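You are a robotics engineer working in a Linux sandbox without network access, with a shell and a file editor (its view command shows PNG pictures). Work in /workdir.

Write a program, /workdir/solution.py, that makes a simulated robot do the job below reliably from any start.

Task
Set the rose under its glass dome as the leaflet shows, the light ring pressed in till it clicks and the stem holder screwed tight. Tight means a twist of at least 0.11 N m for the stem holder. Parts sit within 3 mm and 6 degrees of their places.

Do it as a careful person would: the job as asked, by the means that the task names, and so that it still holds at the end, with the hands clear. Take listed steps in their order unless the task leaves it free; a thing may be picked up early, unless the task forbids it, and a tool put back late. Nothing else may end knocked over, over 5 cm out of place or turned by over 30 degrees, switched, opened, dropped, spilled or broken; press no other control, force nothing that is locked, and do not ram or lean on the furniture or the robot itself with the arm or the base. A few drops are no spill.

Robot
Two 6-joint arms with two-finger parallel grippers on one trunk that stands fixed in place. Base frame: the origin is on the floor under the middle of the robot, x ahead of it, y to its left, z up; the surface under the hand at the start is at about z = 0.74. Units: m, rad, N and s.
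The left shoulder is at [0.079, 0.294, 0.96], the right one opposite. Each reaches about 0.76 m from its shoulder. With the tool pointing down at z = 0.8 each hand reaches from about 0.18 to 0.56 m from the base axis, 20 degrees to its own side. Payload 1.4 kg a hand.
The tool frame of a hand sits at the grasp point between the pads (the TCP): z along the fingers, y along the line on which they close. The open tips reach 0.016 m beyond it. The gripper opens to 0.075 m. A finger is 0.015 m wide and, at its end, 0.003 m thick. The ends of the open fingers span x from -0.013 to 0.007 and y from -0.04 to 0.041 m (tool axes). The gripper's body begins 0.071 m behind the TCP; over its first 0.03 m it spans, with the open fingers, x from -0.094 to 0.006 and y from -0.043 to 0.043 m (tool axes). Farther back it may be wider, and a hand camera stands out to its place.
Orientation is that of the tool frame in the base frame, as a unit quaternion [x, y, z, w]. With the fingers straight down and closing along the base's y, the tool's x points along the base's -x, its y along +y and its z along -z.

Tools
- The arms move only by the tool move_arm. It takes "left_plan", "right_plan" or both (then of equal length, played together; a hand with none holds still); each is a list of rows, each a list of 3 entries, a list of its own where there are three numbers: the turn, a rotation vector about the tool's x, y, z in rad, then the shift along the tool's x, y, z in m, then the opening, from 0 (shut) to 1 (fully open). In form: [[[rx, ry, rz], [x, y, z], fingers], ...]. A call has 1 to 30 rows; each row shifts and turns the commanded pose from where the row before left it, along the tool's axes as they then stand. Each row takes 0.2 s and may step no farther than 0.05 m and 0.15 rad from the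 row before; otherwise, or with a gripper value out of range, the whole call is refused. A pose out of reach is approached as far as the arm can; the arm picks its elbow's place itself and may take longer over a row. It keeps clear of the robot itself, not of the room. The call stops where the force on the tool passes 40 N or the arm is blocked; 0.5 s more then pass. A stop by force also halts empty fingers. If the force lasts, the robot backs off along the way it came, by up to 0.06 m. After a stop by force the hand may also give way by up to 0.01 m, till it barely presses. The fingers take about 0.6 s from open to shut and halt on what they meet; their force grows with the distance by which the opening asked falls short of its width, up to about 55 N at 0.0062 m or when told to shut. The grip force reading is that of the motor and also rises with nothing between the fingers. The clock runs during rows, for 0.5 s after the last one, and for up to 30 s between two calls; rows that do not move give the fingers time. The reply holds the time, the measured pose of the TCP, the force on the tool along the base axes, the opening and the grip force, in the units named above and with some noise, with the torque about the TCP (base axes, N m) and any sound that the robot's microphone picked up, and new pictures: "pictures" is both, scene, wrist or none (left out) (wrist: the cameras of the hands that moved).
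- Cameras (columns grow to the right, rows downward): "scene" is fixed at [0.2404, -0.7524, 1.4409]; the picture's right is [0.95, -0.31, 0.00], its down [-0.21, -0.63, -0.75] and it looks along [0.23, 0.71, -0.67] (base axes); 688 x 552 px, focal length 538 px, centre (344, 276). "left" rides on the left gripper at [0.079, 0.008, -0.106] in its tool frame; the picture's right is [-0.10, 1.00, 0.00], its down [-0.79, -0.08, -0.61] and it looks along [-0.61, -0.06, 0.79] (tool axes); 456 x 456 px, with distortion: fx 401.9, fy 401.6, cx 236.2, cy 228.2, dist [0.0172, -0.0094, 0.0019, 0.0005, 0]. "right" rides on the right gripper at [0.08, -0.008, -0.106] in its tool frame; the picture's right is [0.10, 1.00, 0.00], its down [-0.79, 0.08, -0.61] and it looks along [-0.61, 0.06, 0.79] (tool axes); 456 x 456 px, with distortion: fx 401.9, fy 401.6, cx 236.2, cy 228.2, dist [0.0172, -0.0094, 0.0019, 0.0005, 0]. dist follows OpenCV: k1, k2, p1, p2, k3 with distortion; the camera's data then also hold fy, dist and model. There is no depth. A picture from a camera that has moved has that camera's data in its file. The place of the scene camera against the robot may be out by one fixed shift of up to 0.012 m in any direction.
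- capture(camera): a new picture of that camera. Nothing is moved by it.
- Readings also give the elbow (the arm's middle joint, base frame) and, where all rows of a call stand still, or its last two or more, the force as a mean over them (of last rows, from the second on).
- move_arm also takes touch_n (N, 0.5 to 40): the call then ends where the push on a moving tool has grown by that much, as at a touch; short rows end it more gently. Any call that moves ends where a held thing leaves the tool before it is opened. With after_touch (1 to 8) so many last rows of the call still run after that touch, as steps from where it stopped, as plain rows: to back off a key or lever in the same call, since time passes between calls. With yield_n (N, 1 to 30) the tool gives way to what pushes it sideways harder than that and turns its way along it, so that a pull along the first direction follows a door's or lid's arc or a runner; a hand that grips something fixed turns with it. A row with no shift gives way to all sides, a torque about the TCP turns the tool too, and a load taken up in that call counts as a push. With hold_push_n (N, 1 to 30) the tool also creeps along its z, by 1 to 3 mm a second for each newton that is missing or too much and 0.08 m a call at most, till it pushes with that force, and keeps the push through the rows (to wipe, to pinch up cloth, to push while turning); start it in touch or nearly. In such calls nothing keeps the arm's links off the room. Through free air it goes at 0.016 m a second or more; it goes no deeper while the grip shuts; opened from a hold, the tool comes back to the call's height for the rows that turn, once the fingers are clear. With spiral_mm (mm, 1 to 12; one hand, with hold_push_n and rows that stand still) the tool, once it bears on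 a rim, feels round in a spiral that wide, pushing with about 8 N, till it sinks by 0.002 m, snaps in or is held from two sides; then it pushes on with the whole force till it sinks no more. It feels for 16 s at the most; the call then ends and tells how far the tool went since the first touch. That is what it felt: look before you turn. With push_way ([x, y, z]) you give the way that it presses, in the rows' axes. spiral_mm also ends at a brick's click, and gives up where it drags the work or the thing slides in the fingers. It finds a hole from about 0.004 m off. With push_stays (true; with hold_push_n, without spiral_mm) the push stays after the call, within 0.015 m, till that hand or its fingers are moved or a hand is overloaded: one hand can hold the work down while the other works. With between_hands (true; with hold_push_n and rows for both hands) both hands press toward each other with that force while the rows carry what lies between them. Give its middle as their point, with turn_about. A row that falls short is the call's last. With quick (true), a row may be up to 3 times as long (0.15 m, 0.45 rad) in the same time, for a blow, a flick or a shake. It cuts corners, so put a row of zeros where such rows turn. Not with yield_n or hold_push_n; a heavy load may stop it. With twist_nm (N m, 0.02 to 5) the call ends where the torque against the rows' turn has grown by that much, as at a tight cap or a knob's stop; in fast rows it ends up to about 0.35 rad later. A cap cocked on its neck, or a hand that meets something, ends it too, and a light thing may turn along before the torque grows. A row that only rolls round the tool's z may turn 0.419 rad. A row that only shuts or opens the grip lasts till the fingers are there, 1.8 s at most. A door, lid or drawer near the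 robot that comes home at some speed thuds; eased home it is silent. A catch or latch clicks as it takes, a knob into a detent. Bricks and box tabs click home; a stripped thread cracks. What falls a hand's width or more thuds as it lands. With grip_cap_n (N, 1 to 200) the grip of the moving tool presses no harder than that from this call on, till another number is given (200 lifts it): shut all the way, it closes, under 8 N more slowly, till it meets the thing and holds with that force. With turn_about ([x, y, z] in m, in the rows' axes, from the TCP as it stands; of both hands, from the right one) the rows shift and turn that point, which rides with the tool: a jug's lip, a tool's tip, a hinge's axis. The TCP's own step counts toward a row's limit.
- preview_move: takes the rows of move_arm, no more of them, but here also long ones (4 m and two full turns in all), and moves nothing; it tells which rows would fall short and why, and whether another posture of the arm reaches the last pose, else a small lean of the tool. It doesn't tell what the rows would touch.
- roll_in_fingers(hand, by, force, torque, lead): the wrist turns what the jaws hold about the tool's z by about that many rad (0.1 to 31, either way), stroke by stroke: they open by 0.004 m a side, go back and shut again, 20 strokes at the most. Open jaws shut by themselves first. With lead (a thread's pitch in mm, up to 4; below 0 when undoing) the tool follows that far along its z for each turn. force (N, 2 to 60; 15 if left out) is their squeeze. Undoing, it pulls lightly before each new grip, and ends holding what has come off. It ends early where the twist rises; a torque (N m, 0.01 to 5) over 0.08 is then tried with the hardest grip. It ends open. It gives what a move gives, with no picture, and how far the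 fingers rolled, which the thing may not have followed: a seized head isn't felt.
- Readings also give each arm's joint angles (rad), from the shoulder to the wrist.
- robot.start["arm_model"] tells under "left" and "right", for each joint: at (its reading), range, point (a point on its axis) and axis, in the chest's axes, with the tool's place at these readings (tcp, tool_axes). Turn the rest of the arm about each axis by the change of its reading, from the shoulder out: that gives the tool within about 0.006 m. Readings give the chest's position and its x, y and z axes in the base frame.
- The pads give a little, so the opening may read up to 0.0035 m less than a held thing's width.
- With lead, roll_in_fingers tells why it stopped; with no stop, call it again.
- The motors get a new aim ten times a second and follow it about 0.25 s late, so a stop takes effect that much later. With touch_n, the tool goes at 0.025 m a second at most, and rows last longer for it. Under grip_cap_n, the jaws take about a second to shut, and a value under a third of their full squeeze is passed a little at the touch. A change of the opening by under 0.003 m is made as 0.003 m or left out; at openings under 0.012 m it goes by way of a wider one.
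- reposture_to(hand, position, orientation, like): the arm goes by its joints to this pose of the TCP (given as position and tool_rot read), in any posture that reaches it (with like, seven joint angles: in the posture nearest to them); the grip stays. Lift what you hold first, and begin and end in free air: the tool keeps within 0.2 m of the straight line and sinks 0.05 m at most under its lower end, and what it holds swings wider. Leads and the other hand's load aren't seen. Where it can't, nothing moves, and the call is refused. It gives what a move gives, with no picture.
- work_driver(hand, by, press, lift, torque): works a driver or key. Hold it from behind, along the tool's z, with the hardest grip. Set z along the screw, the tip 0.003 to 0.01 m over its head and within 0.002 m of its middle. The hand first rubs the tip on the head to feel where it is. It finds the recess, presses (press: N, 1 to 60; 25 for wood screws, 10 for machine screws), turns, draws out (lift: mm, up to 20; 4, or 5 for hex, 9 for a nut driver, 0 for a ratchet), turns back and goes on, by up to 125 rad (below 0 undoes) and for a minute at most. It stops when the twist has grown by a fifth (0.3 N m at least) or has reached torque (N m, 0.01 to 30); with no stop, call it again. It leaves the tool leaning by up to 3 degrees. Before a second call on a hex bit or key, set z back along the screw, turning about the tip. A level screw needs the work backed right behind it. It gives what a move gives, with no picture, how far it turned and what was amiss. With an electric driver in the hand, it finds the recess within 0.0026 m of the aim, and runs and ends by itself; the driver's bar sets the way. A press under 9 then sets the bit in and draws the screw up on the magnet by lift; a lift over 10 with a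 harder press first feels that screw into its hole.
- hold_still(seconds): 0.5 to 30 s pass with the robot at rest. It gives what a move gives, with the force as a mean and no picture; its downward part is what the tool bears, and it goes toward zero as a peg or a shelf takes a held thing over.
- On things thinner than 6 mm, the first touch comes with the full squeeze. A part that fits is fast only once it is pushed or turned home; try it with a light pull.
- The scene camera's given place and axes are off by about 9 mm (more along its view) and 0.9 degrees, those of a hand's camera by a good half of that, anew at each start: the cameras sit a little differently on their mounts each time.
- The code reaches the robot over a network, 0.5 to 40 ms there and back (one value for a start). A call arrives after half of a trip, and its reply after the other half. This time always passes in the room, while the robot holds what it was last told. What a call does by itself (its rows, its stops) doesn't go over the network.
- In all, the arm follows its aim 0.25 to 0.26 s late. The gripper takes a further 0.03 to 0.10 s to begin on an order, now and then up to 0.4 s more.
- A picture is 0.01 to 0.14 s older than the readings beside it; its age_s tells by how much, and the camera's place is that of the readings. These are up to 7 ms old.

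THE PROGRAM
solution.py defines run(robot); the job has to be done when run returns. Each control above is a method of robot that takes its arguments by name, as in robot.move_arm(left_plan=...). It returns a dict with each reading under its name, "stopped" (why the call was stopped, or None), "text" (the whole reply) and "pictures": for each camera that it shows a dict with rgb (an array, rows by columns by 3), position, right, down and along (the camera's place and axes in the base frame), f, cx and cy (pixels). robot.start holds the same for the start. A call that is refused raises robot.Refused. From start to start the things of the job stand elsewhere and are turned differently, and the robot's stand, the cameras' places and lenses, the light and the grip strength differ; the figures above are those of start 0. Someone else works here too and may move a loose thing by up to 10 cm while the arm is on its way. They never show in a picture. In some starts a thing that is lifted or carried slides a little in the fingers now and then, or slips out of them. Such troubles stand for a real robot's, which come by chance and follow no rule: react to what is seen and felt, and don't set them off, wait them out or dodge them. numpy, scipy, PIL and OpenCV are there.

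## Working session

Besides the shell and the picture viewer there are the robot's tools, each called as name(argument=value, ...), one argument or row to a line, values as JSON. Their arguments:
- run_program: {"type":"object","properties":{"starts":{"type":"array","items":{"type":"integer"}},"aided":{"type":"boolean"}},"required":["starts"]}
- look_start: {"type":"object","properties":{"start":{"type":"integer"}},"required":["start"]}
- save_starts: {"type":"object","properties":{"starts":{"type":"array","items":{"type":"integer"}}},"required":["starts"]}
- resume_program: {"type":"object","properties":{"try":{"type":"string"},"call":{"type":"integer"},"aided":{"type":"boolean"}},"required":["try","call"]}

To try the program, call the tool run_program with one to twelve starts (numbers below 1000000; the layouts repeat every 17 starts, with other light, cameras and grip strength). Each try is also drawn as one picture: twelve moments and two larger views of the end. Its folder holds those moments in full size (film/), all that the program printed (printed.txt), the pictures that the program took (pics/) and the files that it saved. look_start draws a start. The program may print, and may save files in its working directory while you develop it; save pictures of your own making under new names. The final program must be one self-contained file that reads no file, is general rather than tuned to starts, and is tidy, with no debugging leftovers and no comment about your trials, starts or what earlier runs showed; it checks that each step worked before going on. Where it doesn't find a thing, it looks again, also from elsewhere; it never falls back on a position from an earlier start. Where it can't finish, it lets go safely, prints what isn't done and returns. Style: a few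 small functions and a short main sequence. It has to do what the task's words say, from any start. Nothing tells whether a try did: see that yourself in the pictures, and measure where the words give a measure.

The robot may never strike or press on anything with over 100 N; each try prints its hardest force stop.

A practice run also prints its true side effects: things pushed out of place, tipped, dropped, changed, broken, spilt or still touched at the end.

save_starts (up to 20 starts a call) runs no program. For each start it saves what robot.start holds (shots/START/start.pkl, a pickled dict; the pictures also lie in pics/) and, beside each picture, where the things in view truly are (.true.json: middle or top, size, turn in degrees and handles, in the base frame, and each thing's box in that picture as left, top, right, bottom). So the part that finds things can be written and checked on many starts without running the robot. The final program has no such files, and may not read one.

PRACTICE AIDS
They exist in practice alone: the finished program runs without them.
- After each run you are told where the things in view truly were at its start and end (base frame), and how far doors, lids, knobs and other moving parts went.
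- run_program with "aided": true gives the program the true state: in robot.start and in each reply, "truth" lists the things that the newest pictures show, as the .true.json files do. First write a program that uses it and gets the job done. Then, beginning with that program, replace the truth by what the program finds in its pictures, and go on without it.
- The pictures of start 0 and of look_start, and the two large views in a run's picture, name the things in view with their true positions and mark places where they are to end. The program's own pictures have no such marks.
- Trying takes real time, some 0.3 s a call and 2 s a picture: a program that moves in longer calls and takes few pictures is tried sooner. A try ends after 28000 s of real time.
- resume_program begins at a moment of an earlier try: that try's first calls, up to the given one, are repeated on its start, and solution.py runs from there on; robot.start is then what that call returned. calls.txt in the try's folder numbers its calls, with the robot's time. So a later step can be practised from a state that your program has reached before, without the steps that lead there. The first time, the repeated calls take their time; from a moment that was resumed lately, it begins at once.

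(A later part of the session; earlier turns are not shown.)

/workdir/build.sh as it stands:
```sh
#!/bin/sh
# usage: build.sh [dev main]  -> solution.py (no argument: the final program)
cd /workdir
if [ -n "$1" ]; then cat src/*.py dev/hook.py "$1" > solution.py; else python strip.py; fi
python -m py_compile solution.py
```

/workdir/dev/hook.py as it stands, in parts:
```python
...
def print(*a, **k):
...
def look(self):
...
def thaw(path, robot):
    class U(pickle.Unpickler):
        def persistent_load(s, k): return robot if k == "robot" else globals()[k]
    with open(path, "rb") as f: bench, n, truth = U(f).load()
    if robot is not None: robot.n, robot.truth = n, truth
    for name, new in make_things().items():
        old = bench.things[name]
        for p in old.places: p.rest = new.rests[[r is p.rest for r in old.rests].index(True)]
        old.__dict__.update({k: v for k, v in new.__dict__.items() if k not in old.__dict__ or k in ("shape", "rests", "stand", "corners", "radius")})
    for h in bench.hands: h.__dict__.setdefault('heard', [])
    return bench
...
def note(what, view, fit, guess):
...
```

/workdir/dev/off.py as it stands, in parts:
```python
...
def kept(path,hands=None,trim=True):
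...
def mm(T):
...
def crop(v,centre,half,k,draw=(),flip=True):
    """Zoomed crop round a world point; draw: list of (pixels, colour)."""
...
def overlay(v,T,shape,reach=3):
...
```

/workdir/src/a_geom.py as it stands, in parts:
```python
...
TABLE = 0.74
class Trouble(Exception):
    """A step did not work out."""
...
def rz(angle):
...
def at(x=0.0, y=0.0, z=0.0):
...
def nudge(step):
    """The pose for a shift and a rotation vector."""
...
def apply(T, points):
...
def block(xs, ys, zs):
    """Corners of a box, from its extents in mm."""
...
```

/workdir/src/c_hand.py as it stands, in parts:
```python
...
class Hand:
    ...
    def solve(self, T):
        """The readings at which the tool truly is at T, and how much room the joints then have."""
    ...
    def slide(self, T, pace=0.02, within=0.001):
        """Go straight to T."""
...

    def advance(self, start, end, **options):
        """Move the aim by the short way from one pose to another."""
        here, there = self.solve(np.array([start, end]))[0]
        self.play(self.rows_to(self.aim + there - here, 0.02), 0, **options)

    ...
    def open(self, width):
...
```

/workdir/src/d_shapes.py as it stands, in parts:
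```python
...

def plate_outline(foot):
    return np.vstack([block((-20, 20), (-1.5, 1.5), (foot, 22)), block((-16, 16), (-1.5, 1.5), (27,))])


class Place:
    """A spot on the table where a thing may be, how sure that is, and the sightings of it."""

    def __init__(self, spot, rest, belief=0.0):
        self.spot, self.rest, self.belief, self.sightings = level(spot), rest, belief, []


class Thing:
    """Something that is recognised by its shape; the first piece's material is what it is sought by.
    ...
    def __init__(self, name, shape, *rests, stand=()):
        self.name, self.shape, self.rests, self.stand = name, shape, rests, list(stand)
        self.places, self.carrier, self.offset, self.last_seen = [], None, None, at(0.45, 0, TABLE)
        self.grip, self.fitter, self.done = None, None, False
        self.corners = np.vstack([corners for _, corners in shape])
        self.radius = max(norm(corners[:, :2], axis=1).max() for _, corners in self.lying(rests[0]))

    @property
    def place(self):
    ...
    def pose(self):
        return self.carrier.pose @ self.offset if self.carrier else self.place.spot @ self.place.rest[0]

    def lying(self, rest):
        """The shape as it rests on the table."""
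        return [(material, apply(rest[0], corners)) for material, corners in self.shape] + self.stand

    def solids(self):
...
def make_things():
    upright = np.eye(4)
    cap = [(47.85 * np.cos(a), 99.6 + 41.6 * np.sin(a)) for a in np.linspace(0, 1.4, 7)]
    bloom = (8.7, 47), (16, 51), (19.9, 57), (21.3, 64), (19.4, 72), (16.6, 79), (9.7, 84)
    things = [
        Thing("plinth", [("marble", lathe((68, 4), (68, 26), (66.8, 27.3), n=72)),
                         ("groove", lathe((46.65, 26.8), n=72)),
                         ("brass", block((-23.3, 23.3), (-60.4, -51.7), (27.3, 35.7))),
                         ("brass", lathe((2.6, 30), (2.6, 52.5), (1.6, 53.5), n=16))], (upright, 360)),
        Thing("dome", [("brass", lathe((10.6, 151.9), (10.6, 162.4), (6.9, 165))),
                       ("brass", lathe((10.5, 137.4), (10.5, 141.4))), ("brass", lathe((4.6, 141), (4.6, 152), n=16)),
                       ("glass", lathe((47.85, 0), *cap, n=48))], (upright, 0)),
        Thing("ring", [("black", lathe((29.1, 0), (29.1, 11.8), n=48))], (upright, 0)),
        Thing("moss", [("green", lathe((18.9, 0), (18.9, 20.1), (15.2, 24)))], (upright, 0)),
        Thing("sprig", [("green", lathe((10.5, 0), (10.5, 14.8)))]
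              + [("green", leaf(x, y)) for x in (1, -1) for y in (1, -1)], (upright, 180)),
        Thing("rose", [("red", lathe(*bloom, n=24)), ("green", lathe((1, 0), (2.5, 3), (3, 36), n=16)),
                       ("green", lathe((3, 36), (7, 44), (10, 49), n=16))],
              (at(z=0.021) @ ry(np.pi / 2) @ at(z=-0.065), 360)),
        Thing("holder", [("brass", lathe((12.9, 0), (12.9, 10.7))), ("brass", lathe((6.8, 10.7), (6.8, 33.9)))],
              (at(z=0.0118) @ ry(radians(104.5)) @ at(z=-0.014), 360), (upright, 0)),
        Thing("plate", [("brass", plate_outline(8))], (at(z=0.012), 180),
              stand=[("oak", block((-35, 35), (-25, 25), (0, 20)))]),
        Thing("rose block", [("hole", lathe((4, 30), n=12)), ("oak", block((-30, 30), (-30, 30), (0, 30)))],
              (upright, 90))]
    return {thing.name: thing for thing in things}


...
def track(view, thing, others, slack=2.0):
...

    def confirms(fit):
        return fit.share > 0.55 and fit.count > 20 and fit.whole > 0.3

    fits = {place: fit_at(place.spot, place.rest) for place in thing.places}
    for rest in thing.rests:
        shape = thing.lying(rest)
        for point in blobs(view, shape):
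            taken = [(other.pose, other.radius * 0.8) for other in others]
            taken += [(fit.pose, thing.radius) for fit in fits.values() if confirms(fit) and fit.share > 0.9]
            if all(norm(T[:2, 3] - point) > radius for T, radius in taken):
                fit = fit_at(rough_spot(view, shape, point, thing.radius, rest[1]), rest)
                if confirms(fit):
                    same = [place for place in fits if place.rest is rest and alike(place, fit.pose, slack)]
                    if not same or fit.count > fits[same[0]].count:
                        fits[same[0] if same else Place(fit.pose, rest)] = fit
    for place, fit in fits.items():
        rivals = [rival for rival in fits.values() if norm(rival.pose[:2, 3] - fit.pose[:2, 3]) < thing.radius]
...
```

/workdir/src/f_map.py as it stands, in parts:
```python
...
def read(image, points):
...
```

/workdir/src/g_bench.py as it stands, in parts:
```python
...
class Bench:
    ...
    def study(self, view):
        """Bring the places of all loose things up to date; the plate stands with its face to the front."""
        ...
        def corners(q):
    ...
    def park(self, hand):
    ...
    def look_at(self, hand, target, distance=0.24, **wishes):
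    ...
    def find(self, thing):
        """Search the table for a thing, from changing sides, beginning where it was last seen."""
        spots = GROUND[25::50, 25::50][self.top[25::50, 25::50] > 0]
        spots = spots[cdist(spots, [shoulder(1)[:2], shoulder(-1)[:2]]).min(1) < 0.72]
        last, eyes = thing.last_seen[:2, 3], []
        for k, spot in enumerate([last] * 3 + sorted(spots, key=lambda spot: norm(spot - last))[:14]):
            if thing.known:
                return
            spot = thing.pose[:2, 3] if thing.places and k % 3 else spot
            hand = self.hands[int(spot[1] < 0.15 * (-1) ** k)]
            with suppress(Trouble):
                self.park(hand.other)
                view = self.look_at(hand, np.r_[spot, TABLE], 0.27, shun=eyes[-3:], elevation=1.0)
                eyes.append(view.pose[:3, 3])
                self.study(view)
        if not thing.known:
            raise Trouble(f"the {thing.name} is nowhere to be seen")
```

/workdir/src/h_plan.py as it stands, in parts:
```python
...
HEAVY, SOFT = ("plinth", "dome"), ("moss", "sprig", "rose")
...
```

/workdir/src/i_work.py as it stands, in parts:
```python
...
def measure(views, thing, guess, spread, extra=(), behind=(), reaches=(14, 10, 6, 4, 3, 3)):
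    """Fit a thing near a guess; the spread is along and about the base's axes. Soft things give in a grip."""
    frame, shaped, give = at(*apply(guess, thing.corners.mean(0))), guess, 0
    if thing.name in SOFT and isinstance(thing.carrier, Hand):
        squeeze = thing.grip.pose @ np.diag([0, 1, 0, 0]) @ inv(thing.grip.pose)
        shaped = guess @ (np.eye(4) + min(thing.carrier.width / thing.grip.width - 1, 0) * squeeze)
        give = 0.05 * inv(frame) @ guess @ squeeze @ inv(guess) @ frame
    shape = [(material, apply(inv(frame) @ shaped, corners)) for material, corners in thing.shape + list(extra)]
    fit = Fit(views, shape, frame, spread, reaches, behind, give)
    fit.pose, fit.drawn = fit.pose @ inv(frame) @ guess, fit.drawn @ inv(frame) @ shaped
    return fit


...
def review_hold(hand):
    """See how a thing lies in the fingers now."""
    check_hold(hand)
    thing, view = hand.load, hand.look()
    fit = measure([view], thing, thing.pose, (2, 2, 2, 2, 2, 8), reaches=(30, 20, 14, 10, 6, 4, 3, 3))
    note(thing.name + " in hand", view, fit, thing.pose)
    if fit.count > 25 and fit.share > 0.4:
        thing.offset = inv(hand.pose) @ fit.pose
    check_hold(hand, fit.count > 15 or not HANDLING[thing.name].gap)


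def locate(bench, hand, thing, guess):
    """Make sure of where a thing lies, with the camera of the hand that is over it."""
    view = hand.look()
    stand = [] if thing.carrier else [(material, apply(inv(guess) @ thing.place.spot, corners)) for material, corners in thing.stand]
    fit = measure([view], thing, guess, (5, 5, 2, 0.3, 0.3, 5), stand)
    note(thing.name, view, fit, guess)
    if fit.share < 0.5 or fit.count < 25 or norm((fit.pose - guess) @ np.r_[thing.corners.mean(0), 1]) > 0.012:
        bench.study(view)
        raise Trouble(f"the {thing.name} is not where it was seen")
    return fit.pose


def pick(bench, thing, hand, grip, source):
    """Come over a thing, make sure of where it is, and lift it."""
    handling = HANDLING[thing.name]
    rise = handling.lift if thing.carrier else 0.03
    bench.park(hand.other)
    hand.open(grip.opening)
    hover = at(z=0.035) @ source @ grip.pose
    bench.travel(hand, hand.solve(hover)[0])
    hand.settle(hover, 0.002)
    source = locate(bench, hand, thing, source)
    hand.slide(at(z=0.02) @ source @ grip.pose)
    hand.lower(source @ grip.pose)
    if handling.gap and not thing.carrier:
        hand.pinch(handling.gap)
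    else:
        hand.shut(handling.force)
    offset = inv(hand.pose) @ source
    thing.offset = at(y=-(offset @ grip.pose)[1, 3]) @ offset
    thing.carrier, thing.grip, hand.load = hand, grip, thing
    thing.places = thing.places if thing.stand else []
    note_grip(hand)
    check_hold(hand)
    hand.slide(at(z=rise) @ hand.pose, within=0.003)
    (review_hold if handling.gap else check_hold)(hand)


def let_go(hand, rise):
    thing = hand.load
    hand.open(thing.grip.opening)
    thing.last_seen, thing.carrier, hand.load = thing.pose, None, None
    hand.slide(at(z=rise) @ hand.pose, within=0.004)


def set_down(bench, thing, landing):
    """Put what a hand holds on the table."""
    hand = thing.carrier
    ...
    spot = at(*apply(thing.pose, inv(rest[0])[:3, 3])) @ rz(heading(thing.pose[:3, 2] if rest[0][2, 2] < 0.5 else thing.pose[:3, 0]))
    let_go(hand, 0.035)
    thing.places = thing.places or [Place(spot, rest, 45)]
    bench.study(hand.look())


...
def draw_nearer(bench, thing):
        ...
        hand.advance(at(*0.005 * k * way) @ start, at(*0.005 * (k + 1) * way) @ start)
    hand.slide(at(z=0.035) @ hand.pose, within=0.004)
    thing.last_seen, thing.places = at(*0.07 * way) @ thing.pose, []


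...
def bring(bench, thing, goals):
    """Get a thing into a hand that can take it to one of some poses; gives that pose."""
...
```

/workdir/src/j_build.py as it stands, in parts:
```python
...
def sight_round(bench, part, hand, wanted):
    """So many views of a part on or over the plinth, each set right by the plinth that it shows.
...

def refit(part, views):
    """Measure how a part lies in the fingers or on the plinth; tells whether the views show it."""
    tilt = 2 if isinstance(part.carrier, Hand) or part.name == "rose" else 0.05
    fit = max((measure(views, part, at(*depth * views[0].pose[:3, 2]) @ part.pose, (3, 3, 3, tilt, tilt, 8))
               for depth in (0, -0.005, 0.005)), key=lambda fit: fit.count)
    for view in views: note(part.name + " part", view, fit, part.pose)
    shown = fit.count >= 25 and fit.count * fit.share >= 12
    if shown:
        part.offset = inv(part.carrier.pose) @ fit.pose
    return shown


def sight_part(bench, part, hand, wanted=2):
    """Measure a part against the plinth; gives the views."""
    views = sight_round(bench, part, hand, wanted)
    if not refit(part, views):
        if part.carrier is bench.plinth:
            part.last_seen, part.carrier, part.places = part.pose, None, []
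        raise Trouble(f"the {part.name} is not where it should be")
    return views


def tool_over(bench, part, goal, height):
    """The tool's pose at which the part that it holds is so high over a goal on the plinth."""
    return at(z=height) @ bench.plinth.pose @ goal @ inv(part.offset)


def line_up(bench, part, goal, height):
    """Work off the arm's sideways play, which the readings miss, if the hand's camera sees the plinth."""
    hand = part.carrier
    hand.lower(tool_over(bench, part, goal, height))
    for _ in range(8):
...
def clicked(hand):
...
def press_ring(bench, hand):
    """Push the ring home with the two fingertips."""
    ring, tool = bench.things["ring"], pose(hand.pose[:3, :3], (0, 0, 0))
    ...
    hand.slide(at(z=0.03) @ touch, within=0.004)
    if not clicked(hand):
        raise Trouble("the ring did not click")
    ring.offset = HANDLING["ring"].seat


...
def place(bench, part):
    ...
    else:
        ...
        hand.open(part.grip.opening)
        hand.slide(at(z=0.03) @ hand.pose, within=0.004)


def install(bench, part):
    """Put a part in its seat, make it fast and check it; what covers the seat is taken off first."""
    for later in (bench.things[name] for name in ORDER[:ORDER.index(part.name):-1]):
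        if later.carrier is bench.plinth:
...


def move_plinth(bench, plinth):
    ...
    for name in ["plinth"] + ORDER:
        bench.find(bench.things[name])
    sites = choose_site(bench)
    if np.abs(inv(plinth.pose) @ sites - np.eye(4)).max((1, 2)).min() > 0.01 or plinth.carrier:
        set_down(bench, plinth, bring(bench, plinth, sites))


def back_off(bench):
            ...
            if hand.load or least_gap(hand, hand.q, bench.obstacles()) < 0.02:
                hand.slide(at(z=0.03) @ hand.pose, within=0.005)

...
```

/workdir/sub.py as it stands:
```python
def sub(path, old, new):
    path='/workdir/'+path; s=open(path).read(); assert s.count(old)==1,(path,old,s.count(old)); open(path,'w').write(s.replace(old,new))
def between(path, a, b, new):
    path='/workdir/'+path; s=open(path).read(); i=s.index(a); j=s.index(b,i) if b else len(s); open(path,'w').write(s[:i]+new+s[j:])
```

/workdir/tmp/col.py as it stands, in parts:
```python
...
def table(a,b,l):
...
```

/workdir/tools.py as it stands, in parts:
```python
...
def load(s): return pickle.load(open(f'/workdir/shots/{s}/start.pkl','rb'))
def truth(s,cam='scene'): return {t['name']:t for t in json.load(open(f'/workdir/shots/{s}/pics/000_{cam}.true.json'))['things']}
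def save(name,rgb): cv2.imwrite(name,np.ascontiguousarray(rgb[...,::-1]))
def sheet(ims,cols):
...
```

```bash
cd /workdir && cat > tmp/e1.py <<'E'
import sys; sys.path.insert(0,'/workdir')
from sub import *
# plate outline
between('src/d_shapes.py','def plate_outline','class Place','')
sub('src/d_shapes.py','''Thing("plate", [("brass", plate_outline(8))], (at(z=0.012), 180),
              stand''','''Thing("plate", [("brass", np.vstack([block((-half, half), (-1.5, 1.5), (z,)) for half, z in plate]))],
              (at(z=0.012), 180), stand''')
sub('src/d_shapes.py','''    things = [
''','''    plate = (18.5, 0), (20, 2), (20, 22), (16, 27)
    things = [
''')
sub('src/d_shapes.py','''        self.radius = max(norm(corners[:, :2], axis=1).max() for _, corners in self.lying(rests[0]))
''','''        lying = np.vstack([corners for _, corners in self.lying(rests[0])])
        self.radius, self.height = norm(lying[:, :2], axis=1).max(), lying[:, 2].max()
''')
sub('src/d_shapes.py','''        return self.carrier.pose @ self.offset if self.carrier else self.place.spot @ self.place.rest[0]

    def lying(self, rest):
        """The shape as it rests on the table."""
        return [(material, apply(rest[0], corners)) for material, corners in self.shape] + self.stand
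''','''        if self.carrier:
            return self.carrier.pose @ self.offset
        return self.place.spot @ self.place.rest[0] if self.places else self.last_seen

    def forget(self):
        self.last_seen, self.carrier, self.places = self.pose, None, []

    def in_sight(self):
        """The shape, less the foot that is sunk in a stand or a slot."""
        sunk = 0.008 if self.stand and not isinstance(self.carrier, Hand) else 0
        return [(material, np.maximum(corners, (-1, -1, sunk))) for material, corners in self.shape]

    def lying(self, rest):
        """The shape as it rests on the table."""
        return [(material, apply(rest[0], corners)) for material, corners in self.in_sight()] + self.stand
''')
sub('src/i_work.py','thing.shape + list(extra)','thing.in_sight() + list(extra)')
sub('src/i_work.py','(2, 2, 2, 2, 2, 8), reaches','(2, 2, 2, 2, 2, 8 if thing.name in SOFT else 1.5), reaches')
# locate
between('src/i_work.py','def locate','def pick','''def locate(bench, hand, thing, guess):
    """Make sure of where a thing lies, with the camera of the hand that is over it."""
    if thing.carrier:
        turned = inv(thing.pose) @ guess
        sight_part(bench, thing, hand)
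        return thing.pose @ turned
    view = hand.look()
    stand = [(material, apply(inv(guess) @ thing.place.spot, corners)) for material, corners in thing.stand]
    fit = measure([view], thing, guess, (5, 5, 2, 0.3, 0.3, 5), stand)
    note(thing.name, view, fit, guess)
    if fit.share < 0.5 or fit.count < 25 or norm((fit.pose - guess) @ np.r_[thing.corners.mean(0), 1]) > 0.012:
        thing.forget()
        bench.study(view)
        raise Trouble(f"the {thing.name} is not where it was seen")
    return fit.pose


''')
# rise
sub('src/c_hand.py','''    def advance(self''','''    def rise(self, height):
        """Go straight up, so far or as far as the arm can."""
        heights = np.linspace(0, height, 9)
        barred = self.solve(at(z=heights) @ self.pose)[1] < 0.01
        self.slide(at(z=heights[np.argmax(np.r_[barred[1:], True])]) @ self.pose, within=0.003)

    def advance(self''')
sub('src/i_work.py','hand.slide(at(z=rise) @ hand.pose, within=0.003)','hand.rise(rise)')
between('src/i_work.py','def let_go','def set_down','')
sub('src/i_work.py','''    let_go(hand, 0.035)
''','''    hand.open(thing.grip.opening)
    thing.last_seen, thing.carrier, hand.load = thing.pose, None, None
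    hand.rise(0.035)
''')
sub('src/i_work.py','''    hand.slide(at(z=0.035) @ hand.pose, within=0.004)
    thing.last_seen''','''    hand.rise(0.035)
    thing.last_seen''')
sub('src/j_build.py','''            hand.slide(at(z=0.035) @ hand.pose, within=0.004)''','''            hand.rise(0.035)''')
sub('src/j_build.py','''        hand.slide(at(z=0.03) @ hand.pose, within=0.004)''','''        hand.rise(0.03)''')
sub('src/j_build.py','''hand.slide(at(z=0.03) @ hand.pose, within=0.005)''','''hand.rise(0.03)''')
# refit with wide search
between('src/j_build.py','def refit','def tool_over','''def refit(part, views):
    """Measure how a part lies in the fingers or on the plinth; tells whether the views show it."""
    def best(guesses, spread):
        return max((measure(views, part, guess, spread) for guess in guesses), key=lambda fit: fit.count * fit.share)

    held = isinstance(part.carrier, Hand)
    tilt = 2 if held or part.name == "rose" else 0.05
    fit = best([at(*depth * views[0].pose[:3, 2]) @ part.pose for depth in (0, -0.005, 0.005)],
               (3, 3, 3, tilt, tilt, 8 if part.name in SOFT else 1.5))
    if fit.share < 0.45 and not held:
        steps = np.random.default_rng(0).normal(size=(30, 6)) * (0.008, 0.008, 0.005, 0.1, 0.1, 0.2)
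        astray = best([part.pose @ nudge(step) for step in steps], (6, 6, 6, 10, 10, 15))
        fit = astray if astray.count * astray.share > 2 * fit.count * fit.share else fit
    for view in views: note(part.name + " part", view, fit, part.pose)
    shown = fit.count >= 25 and fit.count * fit.share >= 12
    if shown:
        part.offset = inv(part.carrier.pose) @ fit.pose
    return shown


def sight_part(bench, part, hand, wanted=2):
    """Measure a part against the plinth; gives the views."""
    views = sight_round(bench, part, hand, wanted)
    if not refit(part, views):
        if part.carrier is bench.plinth:
            part.forget()
        raise Trouble(f"the {part.name} is not where it should be")
    return views


''')
sub('src/j_build.py','''    bench.study(view)
    raise Trouble("the plinth is not''','''    plinth.forget()
    bench.study(view)
    raise Trouble("the plinth is not''')
# ring
sub('src/j_build.py','''    """Push the ring home with the two fingertips."""''','''    """Push the ring home with the two fingertips; if it does not click, take it out again."""''')
sub('src/j_build.py','''    if not clicked(hand):
        raise Trouble("the ring did not click")''','''    if not clicked(hand):
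        sight_part(bench, ring, hand)
        bring(bench, ring, ring.pose[None])
        raise Trouble("the ring did not click")''')
# find / confirm
sub('src/g_bench.py','np.r_[spot, TABLE], 0.27','np.r_[spot, TABLE + 0.7 * thing.height], 0.27')
sub('src/g_bench.py','''            raise Trouble(f"the {thing.name} is nowhere to be seen")
''','''            raise Trouble(f"the {thing.name} is nowhere to be seen")

    def confirm(self, thing):
        """Look whether a loose thing still stands where it was seen, and find it if not."""
        if thing.known and not thing.carrier:
            hand = self.hands[int(thing.pose[1, 3] < 0)]
            with suppress(Trouble):
                self.park(hand.other)
                view = self.look_at(hand, thing.pose[:3, 3] + (0, 0, 0.7 * thing.height), 0.27)
                thing.place.belief = 39
                self.study(view)
        self.find(thing)
''')
sub('src/j_build.py','''    for later in (bench''','''    bench.find(bench.plinth)
    if not part.carrier:
        bench.confirm(bench.things["dome"])  # the one thing that is tall enough to be in the arms' way
    for later in (bench''')
sub('src/j_build.py','''        bench.find(bench.things[name])
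    sites''','''        bench.find(bench.things[name])
    if not plinth.carrier:
        bench.confirm(bench.things["dome"])
    sites''')
sub('dev/hook.py','"corners", "radius")','"corners", "radius", "height")')
E
python tmp/e1.py && ./build.sh dev/full.py && grep -n "plinth.place\b\|\.place\." src/*.py | cut -c1-170
```

```text
src/d_shapes.py:39:        return bool(self.carrier or self.places and self.place.belief > 40)
src/d_shapes.py:45:        return self.place.spot @ self.place.rest[0] if self.places else self.last_seen
src/d_shapes.py:63:        return [apply(self.place.spot, corners) for _, corners in self.stand if self.places]
src/g_bench.py:76:            calibrate([hand], [plinth.place])
src/g_bench.py:77:            misses = [hand.camera(s.q) @ s.seen[:, 3] - plinth.pose[:, 3] for s in plinth.place.sightings]
src/g_bench.py:80:            plinth.place.sightings, hand.trim[:9] = [], 0
src/g_bench.py:220:                thing.place.belief = 39
src/h_plan.py:91:        home = (thing.place.spot @ thing.place.rest[0])[None]
src/i_work.py:43:    stand = [(material, apply(inv(guess) @ thing.place.spot, corners)) for material, corners in thing.stand]
src/i_work.py:143:    set_down(bench, blocker, bring(bench, blocker, spots[best] @ pose(blocker.place.spot[:3, :3], (0, 0, 0)) @ blocker.place.rest[0]))
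src/j_build.py:29:            plinth.place.spot = seen
src/j_build.py:87:        bench.plinth.place.spot = at(*shift) @ bench.plinth.place.spot
```

```bash
cd /workdir && python - <<'E'
import sys; sys.path.insert(0,'/workdir')
from sub import *
sub('src/d_shapes.py','for other in others]\n','for other in others if not other.carrier]\n')
E
cat > tmp/p1.py <<'E'
exec(open('/workdir/dev/off.py').read())
th=make_things(); plate=th['plate']; ims=[]
def go(run,ns,held,dz):
    vs=[]
    for n in ns:
        v=kept(f'/workdir/runs/{run}/v{n:04d}.pkl'); T,v.pose=pickle.load(open(f'/workdir/runs/{run}/f{n:04d}_plate.pkl','rb')); vs.append(v)
    plate.carrier=vs[0].hand if held else None
    g=at(z=dz)@T; t=v.truth['name plate']; g=at(*g[:3,3])@rz(radians(t['yaw']+90))
    if g[:3,0]@T[:3,0]<0: g=g@rz(np.pi)
    for y in (8,1.5):
        f=measure(vs,plate,g,(3,3,3,2,2,y) if held else (3,3,3,.05,.05,y))
        print(run,ns,y,mm(inv(g)@f.pose).round(1),f.count,round(f.share,2),'z',round((f.pose[2,3]-TABLE)*1e3,1),t['foot_top_z'][0]*1e3-740)
    for v in vs: ims.append(crop(v,apply(f.pose,(0,0,.013)),70,2.6,overlay(v,f.pose,plate.in_sight())))
go('048_start1',[1225],1,.008); go('048_start1',[1236,1240],1,.008); go('048_start1',[1267,1268],0,0); go('048_start1',[1304],1,.008); go('048_start1',[1316,1319],1,.008)
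save('/workdir/tmp/a.png',sheet(ims,4))
E
python tmp/p1.py
```

```text
048_start1 [1225] 8 [-5.1  1.6  2.3  0.6 -1.9 -1.4] 17 0.2 z 58.0 54.0
048_start1 [1225] 1.5 [-5.2  1.3  2.3  0.2 -1.9 -0.9] 18 0.21 z 58.0 54.0
048_start1 [1236, 1240] 8 [4.  0.5 0.5 0.  1.5 1.5] 12 0.08 z 62.5 60.0
048_start1 [1236, 1240] 1.5 [ 2.8 -0.5  0.4  1.2  2.  -0.8] 10 0.07 z 62.5 60.0
048_start1 [1267, 1268] 8 [ 1.1 -1.3 -2.3 -0.   0.  23.1] 8 0.05 z 29.0 29.0
048_start1 [1267, 1268] 1.5 [14.6 -2.  -8.4  0.   0.  -0.3] 9 0.06 z 22.9 29.0
048_start1 [1304] 8 [-1.9 -1.2 -0.4 -0.1 -2.5 10. ] 21 0.23 z 63.0 64.0
048_start1 [1304] 1.5 [-1.7 -4.4 -1.  -0.3 -0.5  0.7] 15 0.18 z 62.5 64.0
048_start1 [1316, 1319] 8 [ 4.3  2.4 -1.2  3.1  3.9 -3.2] 16 0.12 z 63.5 66.0
048_start1 [1316, 1319] 1.5 [ 7.5  1.9 -1.7  1.6 -0.2  0.1] 14 0.11 z 63.0 66.0
```

```bash
cd /workdir && sed -i "s/t\['yaw'\]+90/t['yaw']/" tmp/p1.py && python tmp/p1.py
```

```text
048_start1 [1225] 8 [-0.2  1.1 -0.2 -0.2  0.4  1.2] 114 0.9 z 55.5 54.0
048_start1 [1225] 1.5 [-0.2  1.  -0.2 -0.3  0.2  0.3] 114 0.9 z 55.5 54.0
048_start1 [1236, 1240] 8 [ 0.6 -0.   0.4 -1.   0.6  5. ] 117 0.81 z 62.4 60.0
048_start1 [1236, 1240] 1.5 [ 0.6  0.1  0.4 -0.1  0.4  2.5] 110 0.75 z 62.4 60.0
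048_start1 [1267, 1268] 8 [ 0.1  0.1 -0.   0.  -0.   5.1] 91 0.53 z 31.3 29.0
048_start1 [1267, 1268] 1.5 [ 0.  -0.5  0.1  0.   0.   2. ] 76 0.44 z 31.4 29.0
048_start1 [1304] 8 [ 0.1  1.6 -0.3  0.  -0.1  2.6] 91 0.81 z 63.2 64.0
048_start1 [1304] 1.5 [ 0.   1.6 -0.3  0.  -0.3  0.6] 89 0.78 z 63.2 64.0
048_start1 [1316, 1319] 8 [-0.2  0.  -0.   0.  -1.  -0.5] 97 0.72 z 64.7 66.0
048_start1 [1316, 1319] 1.5 [-0.2 -0.  -0.   0.  -1.  -0.2] 98 0.73 z 64.7 66.0
```

View /workdir/tmp/a.png

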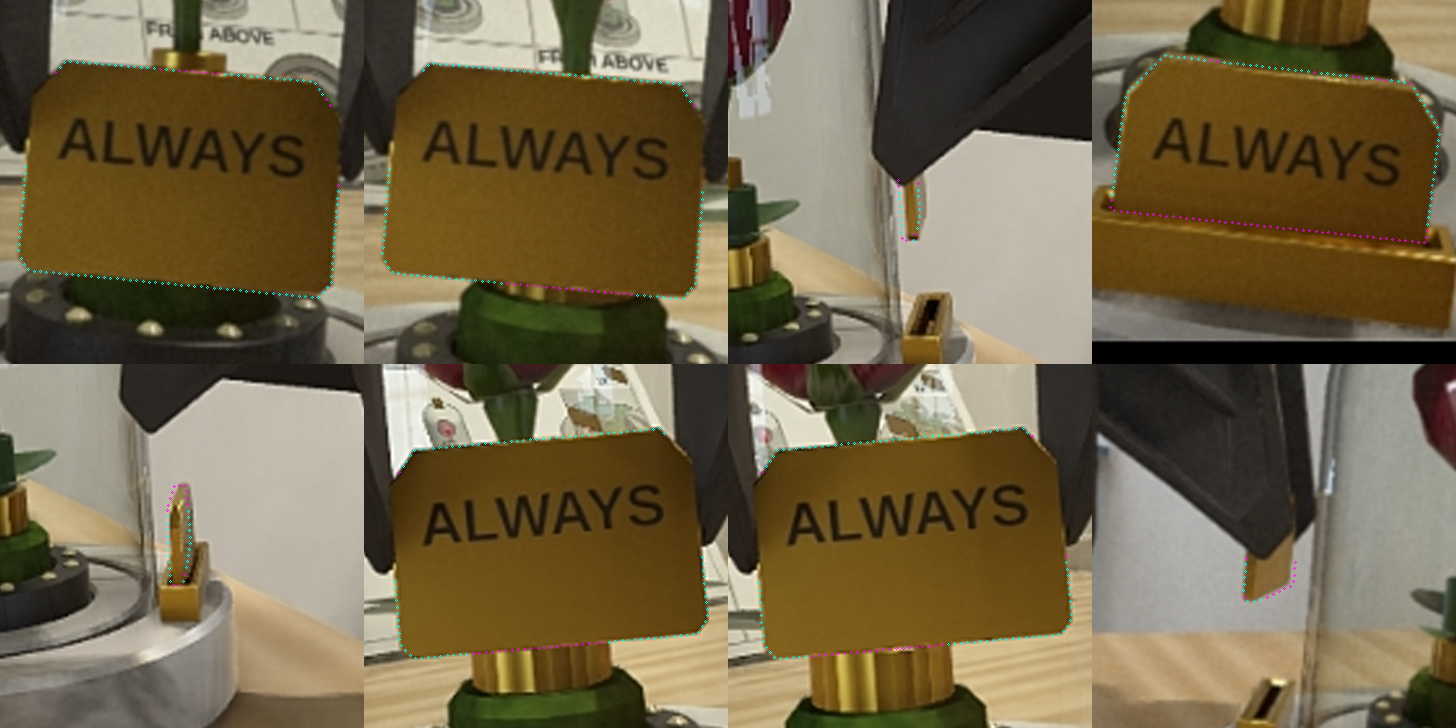

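```bash
cd /workdir && python - <<'E'
import sys; sys.path.insert(0,'/workdir')
from sub import *
sub('src/j_build.py','8 if part.name in SOFT else 1.5','8 if part.name in SOFT else 0.4')
E
./build.sh && cp solution.py tmp/final_a.py && ./build.sh dev/full.py && cp -r src tmp/src_049 && (nohup sh -c 'for i in $(seq 1 40); do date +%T; top -bn1 | sed -n "3p;8,14p" | cut -c1-90; sleep 120; done' > tmp/top.txt 2>&1 &)
```

```text
(no output)
```

run_program(
  starts=[22,23,7,8,9,10,11,12,13,14,15,16],
  aided=true,
)

```text
start 22: the program ran to its end; ended at 1491 s after 1119 calls; force stops 0; side effects: none; picture: runs/049_start22/film.png
truly, at the start (base frame, m): marble plinth middle [0.471, -0.032, 0.767], turned -175.0 degrees; moss cushion middle [0.499, 0.167, 0.752], turned 12.0 degrees; leaf sprig middle [0.362, 0.098, 0.747], turned -111.0 degrees; rose head middle [0.258, -0.305, 0.761], turned 22.0 degrees; glass dome middle [0.475, -0.189, 0.822], turned -128.0 degrees; name plate middle [0.407, -0.352, 0.765], turned -79.0 degrees; light ring middle [0.607, 0.144, 0.746], turned -107.0 degrees; stem holder middle [0.356, -0.067, 0.751], turned 20.0 degrees; rose block middle [0.3, -0.195, 0.755], turned -90.0 degrees; plate block middle [0.407, -0.352, 0.75], turned -79.0 degrees; leaflet middle [0.692, -0.135, 0.873], turned -94.0 degrees; onion head middle [0.405, -0.5, 0.77], turned -90.0 degrees; copper boiler middle [0.29, -0.545, 0.786], turned -90.0 degrees
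truly, at the end (base frame, m): marble plinth middle [0.271, 0.179, 0.767], turned 26.0 degrees; moss cushion middle [0.271, 0.178, 0.776], turned -4.0 degrees; leaf sprig middle [0.271, 0.179, 0.806], turned -153.0 degrees; rose head middle [0.271, 0.178, 0.844], turned 154.0 degrees; glass dome middle [0.271, 0.179, 0.843], turned -86.0 degrees; name plate middle [0.296, 0.128, 0.782], turned 27.0 degrees; light ring middle [0.271, 0.179, 0.771], turned 160.0 degrees; stem holder middle [0.271, 0.179, 0.805], turned -165.0 degrees; copper boiler middle [0.29, -0.545, 0.786], turned -90.0 degrees; rose block middle [0.3, -0.195, 0.755], turned -90.0 degrees; plate block middle [0.41, -0.351, 0.75], turned -79.0 degrees; onion head middle [0.405, -0.5, 0.77], turned -90.0 degrees; stove sleeve middle [0.27, -0.665, 0.762], turned -90.0 degrees; petal column middle [0.4, -0.6, 0.768], turned -90.0 degrees

start 23: the program ran to its end; ended at 693 s after 353 calls; force stops 0; side effects: none; picture: runs/049_start23/film.png
truly, at the start (base frame, m): marble plinth middle [0.39, 0.2, 0.767], turned -16.0 degrees; moss cushion middle [0.53, 0.358, 0.752], turned -129.0 degrees; leaf sprig middle [0.555, 0.268, 0.747], turned -159.0 degrees; rose head middle [0.603, 0.064, 0.761], turned 39.0 degrees; glass dome middle [0.585, -0.171, 0.822], turned 98.0 degrees; light ring middle [0.604, 0.172, 0.746], turned 49.0 degrees; stem holder middle [0.414, 0.377, 0.751], turned -8.0 degrees; copper boiler middle [0.39, -0.395, 0.786], turned -90.0 degrees; stove sleeve middle [0.37, -0.515, 0.762], turned -90.0 degrees; petal column middle [0.5, -0.45, 0.768], turned -90.0 degrees; onion head middle [0.505, -0.35, 0.77], turned -90.0 degrees; plate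 block middle [0.37, -0.165, 0.75], turned -69.0 degrees; rose water bottle middle [0.365, -0.715, 0.782], turned -90.0 degrees; slate base middle [0.495, -0.645, 0.754], turned -90.0 degrees; rose block middle [0.4, -0.045, 0.755], turned -90.0 degrees
truly, at the end (base frame, m): marble plinth middle [0.35, 0.136, 0.767], turned -32.0 degrees; moss cushion middle [0.478, 0.35, 0.759], turned -76.0 degrees; leaf sprig middle [0.555, 0.268, 0.747], turned -159.0 degrees; rose head middle [0.603, 0.064, 0.761], turned 39.0 degrees; name plate middle [0.37, -0.165, 0.765], turned -69.0 degrees; light ring middle [0.35, 0.136, 0.771], turned 29.0 degrees; stem holder middle [0.414, 0.377, 0.751], turned -8.0 degrees; copper boiler middle [0.39, -0.395, 0.786], turned -90.0 degrees; stove sleeve middle [0.37, -0.515, 0.762], turned -90.0 degrees; plate block middle [0.37, -0.165, 0.75], turned -69.0 degrees; petal column middle [0.5, -0.45, 0.768], turned -90.0 degrees; onion head middle [0.505, -0.35, 0.77], turned -90.0 degrees; rose water bottle middle [0.365, -0.715, 0.782], turned -90.0 degrees

start 7: the program ran to its end; ended at 1991 s after 1429 calls; force stops 0; side effects: none; picture: runs/049_start7/film.png
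truly, at the start (base frame, m): marble plinth middle [0.573, -0.128, 0.767], turned 43.0 degrees; moss cushion middle [0.416, -0.051, 0.752], turned 149.0 degrees; leaf sprig middle [0.439, 0.132, 0.747], turned 131.0 degrees; rose head middle [0.318, -0.107, 0.761], turned 28.0 degrees; glass dome middle [0.58, -0.307, 0.822], turned -129.0 degrees; name plate middle [0.388, -0.363, 0.765], turned -123.0 degrees; light ring middle [0.531, 0.037, 0.746], turned 63.0 degrees; stem holder middle [0.404, -0.142, 0.751], turned 24.0 degrees; rose block middle [0.4, -0.245, 0.755], turned -90.0 degrees; plate block middle [0.388, -0.363, 0.75], turned -123.0 degrees; copper boiler middle [0.39, -0.595, 0.786], turned -90.0 degrees
truly, at the end (base frame, m): marble plinth middle [0.362, 0.045, 0.767], turned 13.0 degrees; moss cushion middle [0.362, 0.044, 0.776], turned 168.0 degrees; leaf sprig middle [0.362, 0.044, 0.806], turned -166.0 degrees; rose head middle [0.361, 0.043, 0.844], turned 127.0 degrees; glass dome middle [0.362, 0.046, 0.843], turned -68.0 degrees; name plate middle [0.326, -0.051, 0.741], turned 20.0 degrees; light ring middle [0.362, 0.045, 0.771], turned -44.0 degrees; stem holder middle [0.362, 0.045, 0.805], turned -101.0 degrees; plate block middle [0.39, -0.365, 0.75], turned -123.0 degrees; rose block middle [0.4, -0.245, 0.755], turned -90.0 degrees; copper boiler middle [0.39, -0.595, 0.786], turned -90.0 degrees; onion head middle [0.505, -0.55, 0.77], turned -90.0 degrees

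start 8: the program ran to its end; ended at 587 s after 242 calls; force stops 0; side effects: dome plinth on the floor; picture: runs/049_start8/film.png
truly, at the start (base frame, m): marble plinth middle [0.52, 0.233, 0.767], turned 121.0 degrees; moss cushion middle [0.468, 0.358, 0.752], turned 93.0 degrees; leaf sprig middle [0.305, 0.234, 0.747], turned 69.0 degrees; rose head middle [0.328, 0.092, 0.761], turned 58.0 degrees; glass dome middle [0.673, 0.091, 0.822], turned -150.0 degrees; name plate middle [0.579, 0.009, 0.765], turned -48.0 degrees; light ring middle [0.378, 0.165, 0.746], turned -95.0 degrees; stem holder middle [0.404, 0.443, 0.751], turned -88.0 degrees; rose block middle [0.456, 0.039, 0.755], turned -45.0 degrees; plate block middle [0.579, 0.009, 0.75], turned -48.0 degrees
truly, at the end (base frame, m): marble plinth middle [0.296, -0.089, 0.027], turned -18.0 degrees; moss cushion middle [0.468, 0.358, 0.752], turned 93.0 degrees; leaf sprig middle [0.305, 0.234, 0.747], turned 69.0 degrees; rose head middle [0.328, 0.092, 0.761], turned 58.0 degrees; glass dome middle [0.673, 0.091, 0.822], turned -150.0 degrees; name plate middle [0.579, 0.009, 0.765], turned -48.0 degrees; light ring middle [0.378, 0.165, 0.746], turned -95.0 degrees; stem holder middle [0.404, 0.443, 0.751], turned -88.0 degrees

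start 9: the program ran to its end; ended at 1495 s after 1103 calls; force stops 0; side effects: none; picture: runs/049_start9/film.png
truly, at the start (base frame, m): marble plinth middle [0.481, 0.042, 0.767], turned 60.0 degrees; moss cushion middle [0.657, -0.014, 0.752], turned -132.0 degrees; leaf sprig middle [0.344, 0.189, 0.747], turned -49.0 degrees; rose head middle [0.522, -0.173, 0.761], turned 177.0 degrees; glass dome middle [0.535, -0.306, 0.822], turned -18.0 degrees; name plate middle [0.413, -0.3, 0.765], turned -108.0 degrees; light ring middle [0.606, -0.126, 0.746], turned 77.0 degrees; stem holder middle [0.339, -0.038, 0.751], turned -102.0 degrees; rose block middle [0.4, -0.195, 0.755], turned -90.0 degrees; plate block middle [0.413, -0.3, 0.75], turned -108.0 degrees
truly, at the end (base frame, m): marble plinth middle [0.421, 0.063, 0.767], turned 152.0 degrees; moss cushion middle [0.421, 0.062, 0.776], turned -102.0 degrees; leaf sprig middle [0.421, 0.063, 0.806], turned -29.0 degrees; rose head middle [0.419, 0.063, 0.844], turned 152.0 degrees; glass dome middle [0.422, 0.063, 0.843], turned 32.0 degrees; name plate middle [0.413, -0.3, 0.765], turned -108.0 degrees; light ring middle [0.421, 0.063, 0.771], turned 125.0 degrees; stem holder middle [0.421, 0.063, 0.805], turned -121.0 degrees; copper boiler middle [0.39, -0.545, 0.786], turned -90.0 degrees; plate block middle [0.413, -0.3, 0.75], turned -108.0 degrees; rose block middle [0.4, -0.195, 0.755], turned -90.0 degrees; stove sleeve middle [0.37, -0.665, 0.762], turned -90.0 degrees; onion head middle [0.505, -0.5, 0.77], turned -90.0 degrees

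start 10: the program ran to its end; ended at 1601 s after 1264 calls; force stops 0; side effects: none; picture: runs/049_start10/film.png
truly, at the start (base frame, m): marble plinth middle [0.68, 0.09, 0.767], turned 91.0 degrees; moss cushion middle [0.56, 0.171, 0.752], turned 116.0 degrees; leaf sprig middle [0.455, 0.224, 0.747], turned 136.0 degrees; rose head middle [0.458, -0.023, 0.761], turned -17.0 degrees; glass dome middle [0.402, 0.112, 0.822], turned -43.0 degrees; name plate middle [0.582, -0.04, 0.765], turned -62.0 degrees; light ring middle [0.353, 0.209, 0.746], turned 153.0 degrees; stem holder middle [0.39, 0.424, 0.751], turned -72.0 degrees; rose block middle [0.527, 0.039, 0.755], turned -45.0 degrees; plate block middle [0.582, -0.04, 0.75], turned -62.0 degrees
truly, at the end (base frame, m): marble plinth middle [0.32, 0.335, 0.767], turned -18.0 degrees; moss cushion middle [0.32, 0.335, 0.776], turned 159.0 degrees; leaf sprig middle [0.319, 0.335, 0.806], turned 161.0 degrees; rose head middle [0.321, 0.337, 0.844], turned 47.0 degrees; glass dome middle [0.32, 0.336, 0.843], turned 2.0 degrees; name plate middle [0.302, 0.282, 0.782], turned -18.0 degrees; light ring middle [0.32, 0.335, 0.771], turned 110.0 degrees; stem holder middle [0.32, 0.335, 0.805], turned -74.0 degrees

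start 11: the program ran to its end; ended at 708 s after 488 calls; force stops 0; side effects: none; picture: runs/049_start11/film.png
truly, at the start (base frame, m): marble plinth middle [0.518, 0.183, 0.767], turned 69.0 degrees; moss cushion middle [0.315, 0.273, 0.752], turned 23.0 degrees; leaf sprig middle [0.666, 0.275, 0.747], turned -157.0 degrees; rose head middle [0.259, 0.194, 0.761], turned -110.0 degrees; glass dome middle [0.481, -0.126, 0.822], turned -133.0 degrees; name plate middle [0.296, -0.086, 0.765], turned -67.0 degrees; light ring middle [0.382, 0.134, 0.746], turned -86.0 degrees; stem holder middle [0.393, 0.32, 0.751], turned 104.0 degrees; plate block middle [0.296, -0.086, 0.75], turned -67.0 degrees; rose block middle [0.35, 0.005, 0.755], turned -90.0 degrees
truly, at the end (base frame, m): marble plinth middle [0.465, 0.047, 0.767], turned -66.0 degrees; moss cushion middle [0.464, 0.047, 0.776], turned 17.0 degrees; glass dome middle [0.555, -0.116, 0.822], turned -131.0 degrees; name plate middle [0.296, -0.086, 0.765], turned -67.0 degrees; light ring middle [0.465, 0.047, 0.771], turned -92.0 degrees; stem holder middle [0.465, 0.047, 0.809], turned 22.0 degrees; copper boiler middle [0.34, -0.345, 0.786], turned -90.0 degrees; stove sleeve middle [0.32, -0.465, 0.762], turned -90.0 degrees; petal column middle [0.45, -0.4, 0.768], turned -90.0 degrees; onion head middle [0.455, -0.3, 0.77], turned -90.0 degrees; rose water bottle middle [0.315, -0.665, 0.782], turned -90.0 degrees; plate block middle [0.296, -0.086, 0.75], turned -67.0 degrees; slate base middle [0.445, -0.595, 0.754], turned -90.0 degrees

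start 12: the program ran to its end; ended at 1614 s after 1240 calls; force stops 0; side effects: none; picture: runs/049_start12/film.png
truly, at the start (base frame, m): marble plinth middle [0.535, -0.045, 0.767], turned -171.0 degrees; moss cushion middle [0.483, 0.209, 0.752], turned -161.0 degrees; leaf sprig middle [0.557, 0.113, 0.747], turned -1.0 degrees; rose head middle [0.384, -0.098, 0.761], turned 10.0 degrees; glass dome middle [0.572, -0.252, 0.822], turned -166.0 degrees; name plate middle [0.443, -0.333, 0.765], turned -94.0 degrees; light ring middle [0.407, 0.1, 0.746], turned -11.0 degrees; stem holder middle [0.553, 0.166, 0.751], turned -134.0 degrees; rose block middle [0.45, -0.195, 0.755], turned -90.0 degrees; plate block middle [0.443, -0.333, 0.75], turned -94.0 degrees
truly, at the end (base frame, m): marble plinth middle [0.467, -0.036, 0.767], turned -135.0 degrees; moss cushion middle [0.467, -0.037, 0.776], turned 171.0 degrees; leaf sprig middle [0.467, -0.037, 0.806], turned 41.0 degrees; rose head middle [0.467, -0.037, 0.844], turned 109.0 degrees; glass dome middle [0.467, -0.036, 0.843], turned -134.0 degrees; name plate middle [0.427, 0.003, 0.782], turned -134.0 degrees; light ring middle [0.467, -0.036, 0.771], turned -22.0 degrees; stem holder middle [0.467, -0.036, 0.805], turned -136.0 degrees; plate block middle [0.44, -0.331, 0.75], turned -94.0 degrees; copper boiler middle [0.44, -0.545, 0.786], turned -90.0 degrees; rose block middle [0.45, -0.195, 0.755], turned -90.0 degrees

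start 13: the program ran to its end; ended at 1551 s after 1073 calls; force stops 0; side effects: none; picture: runs/049_start13/film.png
truly, at the start (base frame, m): marble plinth middle [0.448, -0.035, 0.767], turned 101.0 degrees; moss cushion middle [0.499, 0.115, 0.752], turned -108.0 degrees; leaf sprig middle [0.423, 0.153, 0.747], turned -68.0 degrees; rose head middle [0.301, -0.143, 0.761], turned -179.0 degrees; glass dome middle [0.469, -0.286, 0.822], turned -156.0 degrees; name plate middle [0.297, -0.285, 0.765], turned -101.0 degrees; light ring middle [0.327, 0.194, 0.746], turned -44.0 degrees; stem holder middle [0.311, 0.014, 0.751], turned 54.0 degrees; rose block middle [0.35, -0.195, 0.755], turned -90.0 degrees; plate block middle [0.297, -0.285, 0.75], turned -101.0 degrees; leaflet middle [0.708, -0.248, 0.873], turned -103.0 degrees
truly, at the end (base frame, m): marble plinth middle [0.403, -0.061, 0.767], turned 146.0 degrees; moss cushion middle [0.403, -0.061, 0.776], turned -141.0 degrees; leaf sprig middle [0.403, -0.06, 0.806], turned -35.0 degrees; rose head middle [0.343, 0.133, 0.782], turned -170.0 degrees; glass dome middle [0.469, -0.286, 0.822], turned -156.0 degrees; name plate middle [0.297, -0.285, 0.765], turned -101.0 degrees; light ring middle [0.403, -0.061, 0.771], turned -81.0 degrees; stem holder middle [0.403, -0.061, 0.805], turned -130.0 degrees; plate block middle [0.297, -0.285, 0.75], turned -101.0 degrees; copper boiler middle [0.34, -0.545, 0.786], turned -90.0 degrees; onion head middle [0.455, -0.5, 0.77], turned -90.0 degrees; stove sleeve middle [0.32, -0.665, 0.762], turned -90.0 degrees; petal column middle [0.45, -0.6, 0.768], turned -90.0 degrees

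start 14: the program ran to its end; ended at 1744 s after 1387 calls; force stops 0; side effects: none; picture: runs/049_start14/film.png
truly, at the start (base frame, m): marble plinth middle [0.513, 0.151, 0.767], turned 44.0 degrees; moss cushion middle [0.519, 0.311, 0.752], turned 100.0 degrees; leaf sprig middle [0.478, 0.405, 0.747], turned 40.0 degrees; rose head middle [0.311, 0.214, 0.761], turned -156.0 degrees; glass dome middle [0.508, -0.123, 0.822], turned -175.0 degrees; name plate middle [0.399, -0.099, 0.765], turned -115.0 degrees; light ring middle [0.318, 0.377, 0.746], turned -68.0 degrees; stem holder middle [0.613, 0.442, 0.751], turned 18.0 degrees; rose block middle [0.35, 0.005, 0.755], turned -90.0 degrees; plate block middle [0.399, -0.099, 0.75], turned -115.0 degrees; onion head middle [0.455, -0.3, 0.77], turned -90.0 degrees
truly, at the end (base frame, m): marble plinth middle [0.433, 0.111, 0.767], turned -35.0 degrees; moss cushion middle [0.434, 0.111, 0.776], turned 68.0 degrees; leaf sprig middle [0.431, 0.11, 0.824], turned -34.0 degrees; rose head middle [0.431, 0.109, 0.844], turned 61.0 degrees; glass dome middle [0.433, 0.112, 0.843], turned -158.0 degrees; name plate middle [0.401, 0.065, 0.782], turned -35.0 degrees; light ring middle [0.433, 0.111, 0.771], turned -117.0 degrees; stem holder middle [0.433, 0.111, 0.805], turned 58.0 degrees; copper boiler middle [0.34, -0.345, 0.786], turned -90.0 degrees; stove sleeve middle [0.32, -0.465, 0.762], turned -90.0 degrees; petal column middle [0.45, -0.4, 0.768], turned -90.0 degrees; onion head middle [0.455, -0.3, 0.77], turned -90.0 degrees; rose water bottle middle [0.315, -0.665, 0.782], turned -90.0 degrees; slate base middle [0.445, -0.595, 0.754], turned -90.0 degrees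; plate block middle [0.4, -0.098, 0.75], turned -115.0 degrees

start 15: the program ran to its end; ended at 1601 s after 1187 calls; force stops 0; side effects: none; picture: runs/049_start15/film.png
truly, at the start (base frame, m): marble plinth middle [0.571, -0.101, 0.767], turned 5.0 degrees; moss cushion middle [0.486, 0.168, 0.752], turned 8.0 degrees; leaf sprig middle [0.542, 0.035, 0.747], turned 116.0 degrees; rose head middle [0.307, -0.253, 0.761], turned -76.0 degrees; glass dome middle [0.527, -0.308, 0.822], turned -144.0 degrees; name plate middle [0.407, -0.331, 0.765], turned -83.0 degrees; light ring middle [0.405, -0.083, 0.746], turned 85.0 degrees; stem holder middle [0.418, 0.03, 0.751], turned -36.0 degrees; rose block middle [0.4, -0.195, 0.755], turned -90.0 degrees; plate block middle [0.407, -0.331, 0.75], turned -83.0 degrees; copper boiler middle [0.39, -0.545, 0.786], turned -90.0 degrees; onion head middle [0.505, -0.5, 0.77], turned -90.0 degrees
truly, at the end (base frame, m): marble plinth middle [0.378, 0.142, 0.767], turned 9.0 degrees; moss cushion middle [0.377, 0.142, 0.776], turned 0.0 degrees; leaf sprig middle [0.377, 0.143, 0.806], turned -172.0 degrees; rose head middle [0.376, 0.143, 0.844], turned 41.0 degrees; glass dome middle [0.378, 0.143, 0.843], turned -90.0 degrees; name plate middle [0.387, 0.087, 0.782], turned 9.0 degrees; light ring middle [0.378, 0.142, 0.771], turned 98.0 degrees; stem holder middle [0.378, 0.142, 0.805], turned -3.0 degrees; copper boiler middle [0.39, -0.545, 0.786], turned -90.0 degrees; plate block middle [0.41, -0.331, 0.75], turned -83.0 degrees; rose block middle [0.4, -0.195, 0.755], turned -90.0 degrees; stove sleeve middle [0.37, -0.665, 0.762], turned -90.0 degrees; onion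 head middle [0.505, -0.5, 0.77], turned -90.0 degrees

start 16: the program ran to its end; ended at 1710 s after 1266 calls; force stops 0; side effects: none; picture: runs/049_start16/film.png
truly, at the start (base frame, m): marble plinth middle [0.551, -0.142, 0.767], turned 143.0 degrees; moss cushion middle [0.329, -0.046, 0.752], turned 36.0 degrees; leaf sprig middle [0.398, 0.148, 0.747], turned -112.0 degrees; rose head middle [0.32, -0.145, 0.761], turned -80.0 degrees; glass dome middle [0.599, -0.363, 0.822], turned -175.0 degrees; name plate middle [0.482, -0.328, 0.765], turned -112.0 degrees; light ring middle [0.454, 0.039, 0.746], turned 107.0 degrees; stem holder middle [0.529, 0.099, 0.751], turned -102.0 degrees; rose block middle [0.4, -0.245, 0.755], turned -90.0 degrees; plate block middle [0.482, -0.328, 0.75], turned -112.0 degrees
truly, at the end (base frame, m): marble plinth middle [0.47, -0.121, 0.767], turned -113.0 degrees; moss cushion middle [0.469, -0.121, 0.776], turned 10.0 degrees; leaf sprig middle [0.469, -0.121, 0.806], turned -115.0 degrees; rose head middle [0.472, -0.122, 0.844], turned -2.0 degrees; glass dome middle [0.47, -0.122, 0.843], turned -155.0 degrees; name plate middle [0.418, -0.099, 0.782], turned -113.0 degrees; light ring middle [0.47, -0.121, 0.771], turned 86.0 degrees; stem holder middle [0.47, -0.121, 0.805], turned -24.0 degrees; rose block middle [0.4, -0.245, 0.755], turned -90.0 degrees; copper boiler middle [0.39, -0.595, 0.786], turned -90.0 degrees; plate block middle [0.484, -0.327, 0.75], turned -112.0 degrees; onion head middle [0.505, -0.55, 0.77], turned -90.0 degrees
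```

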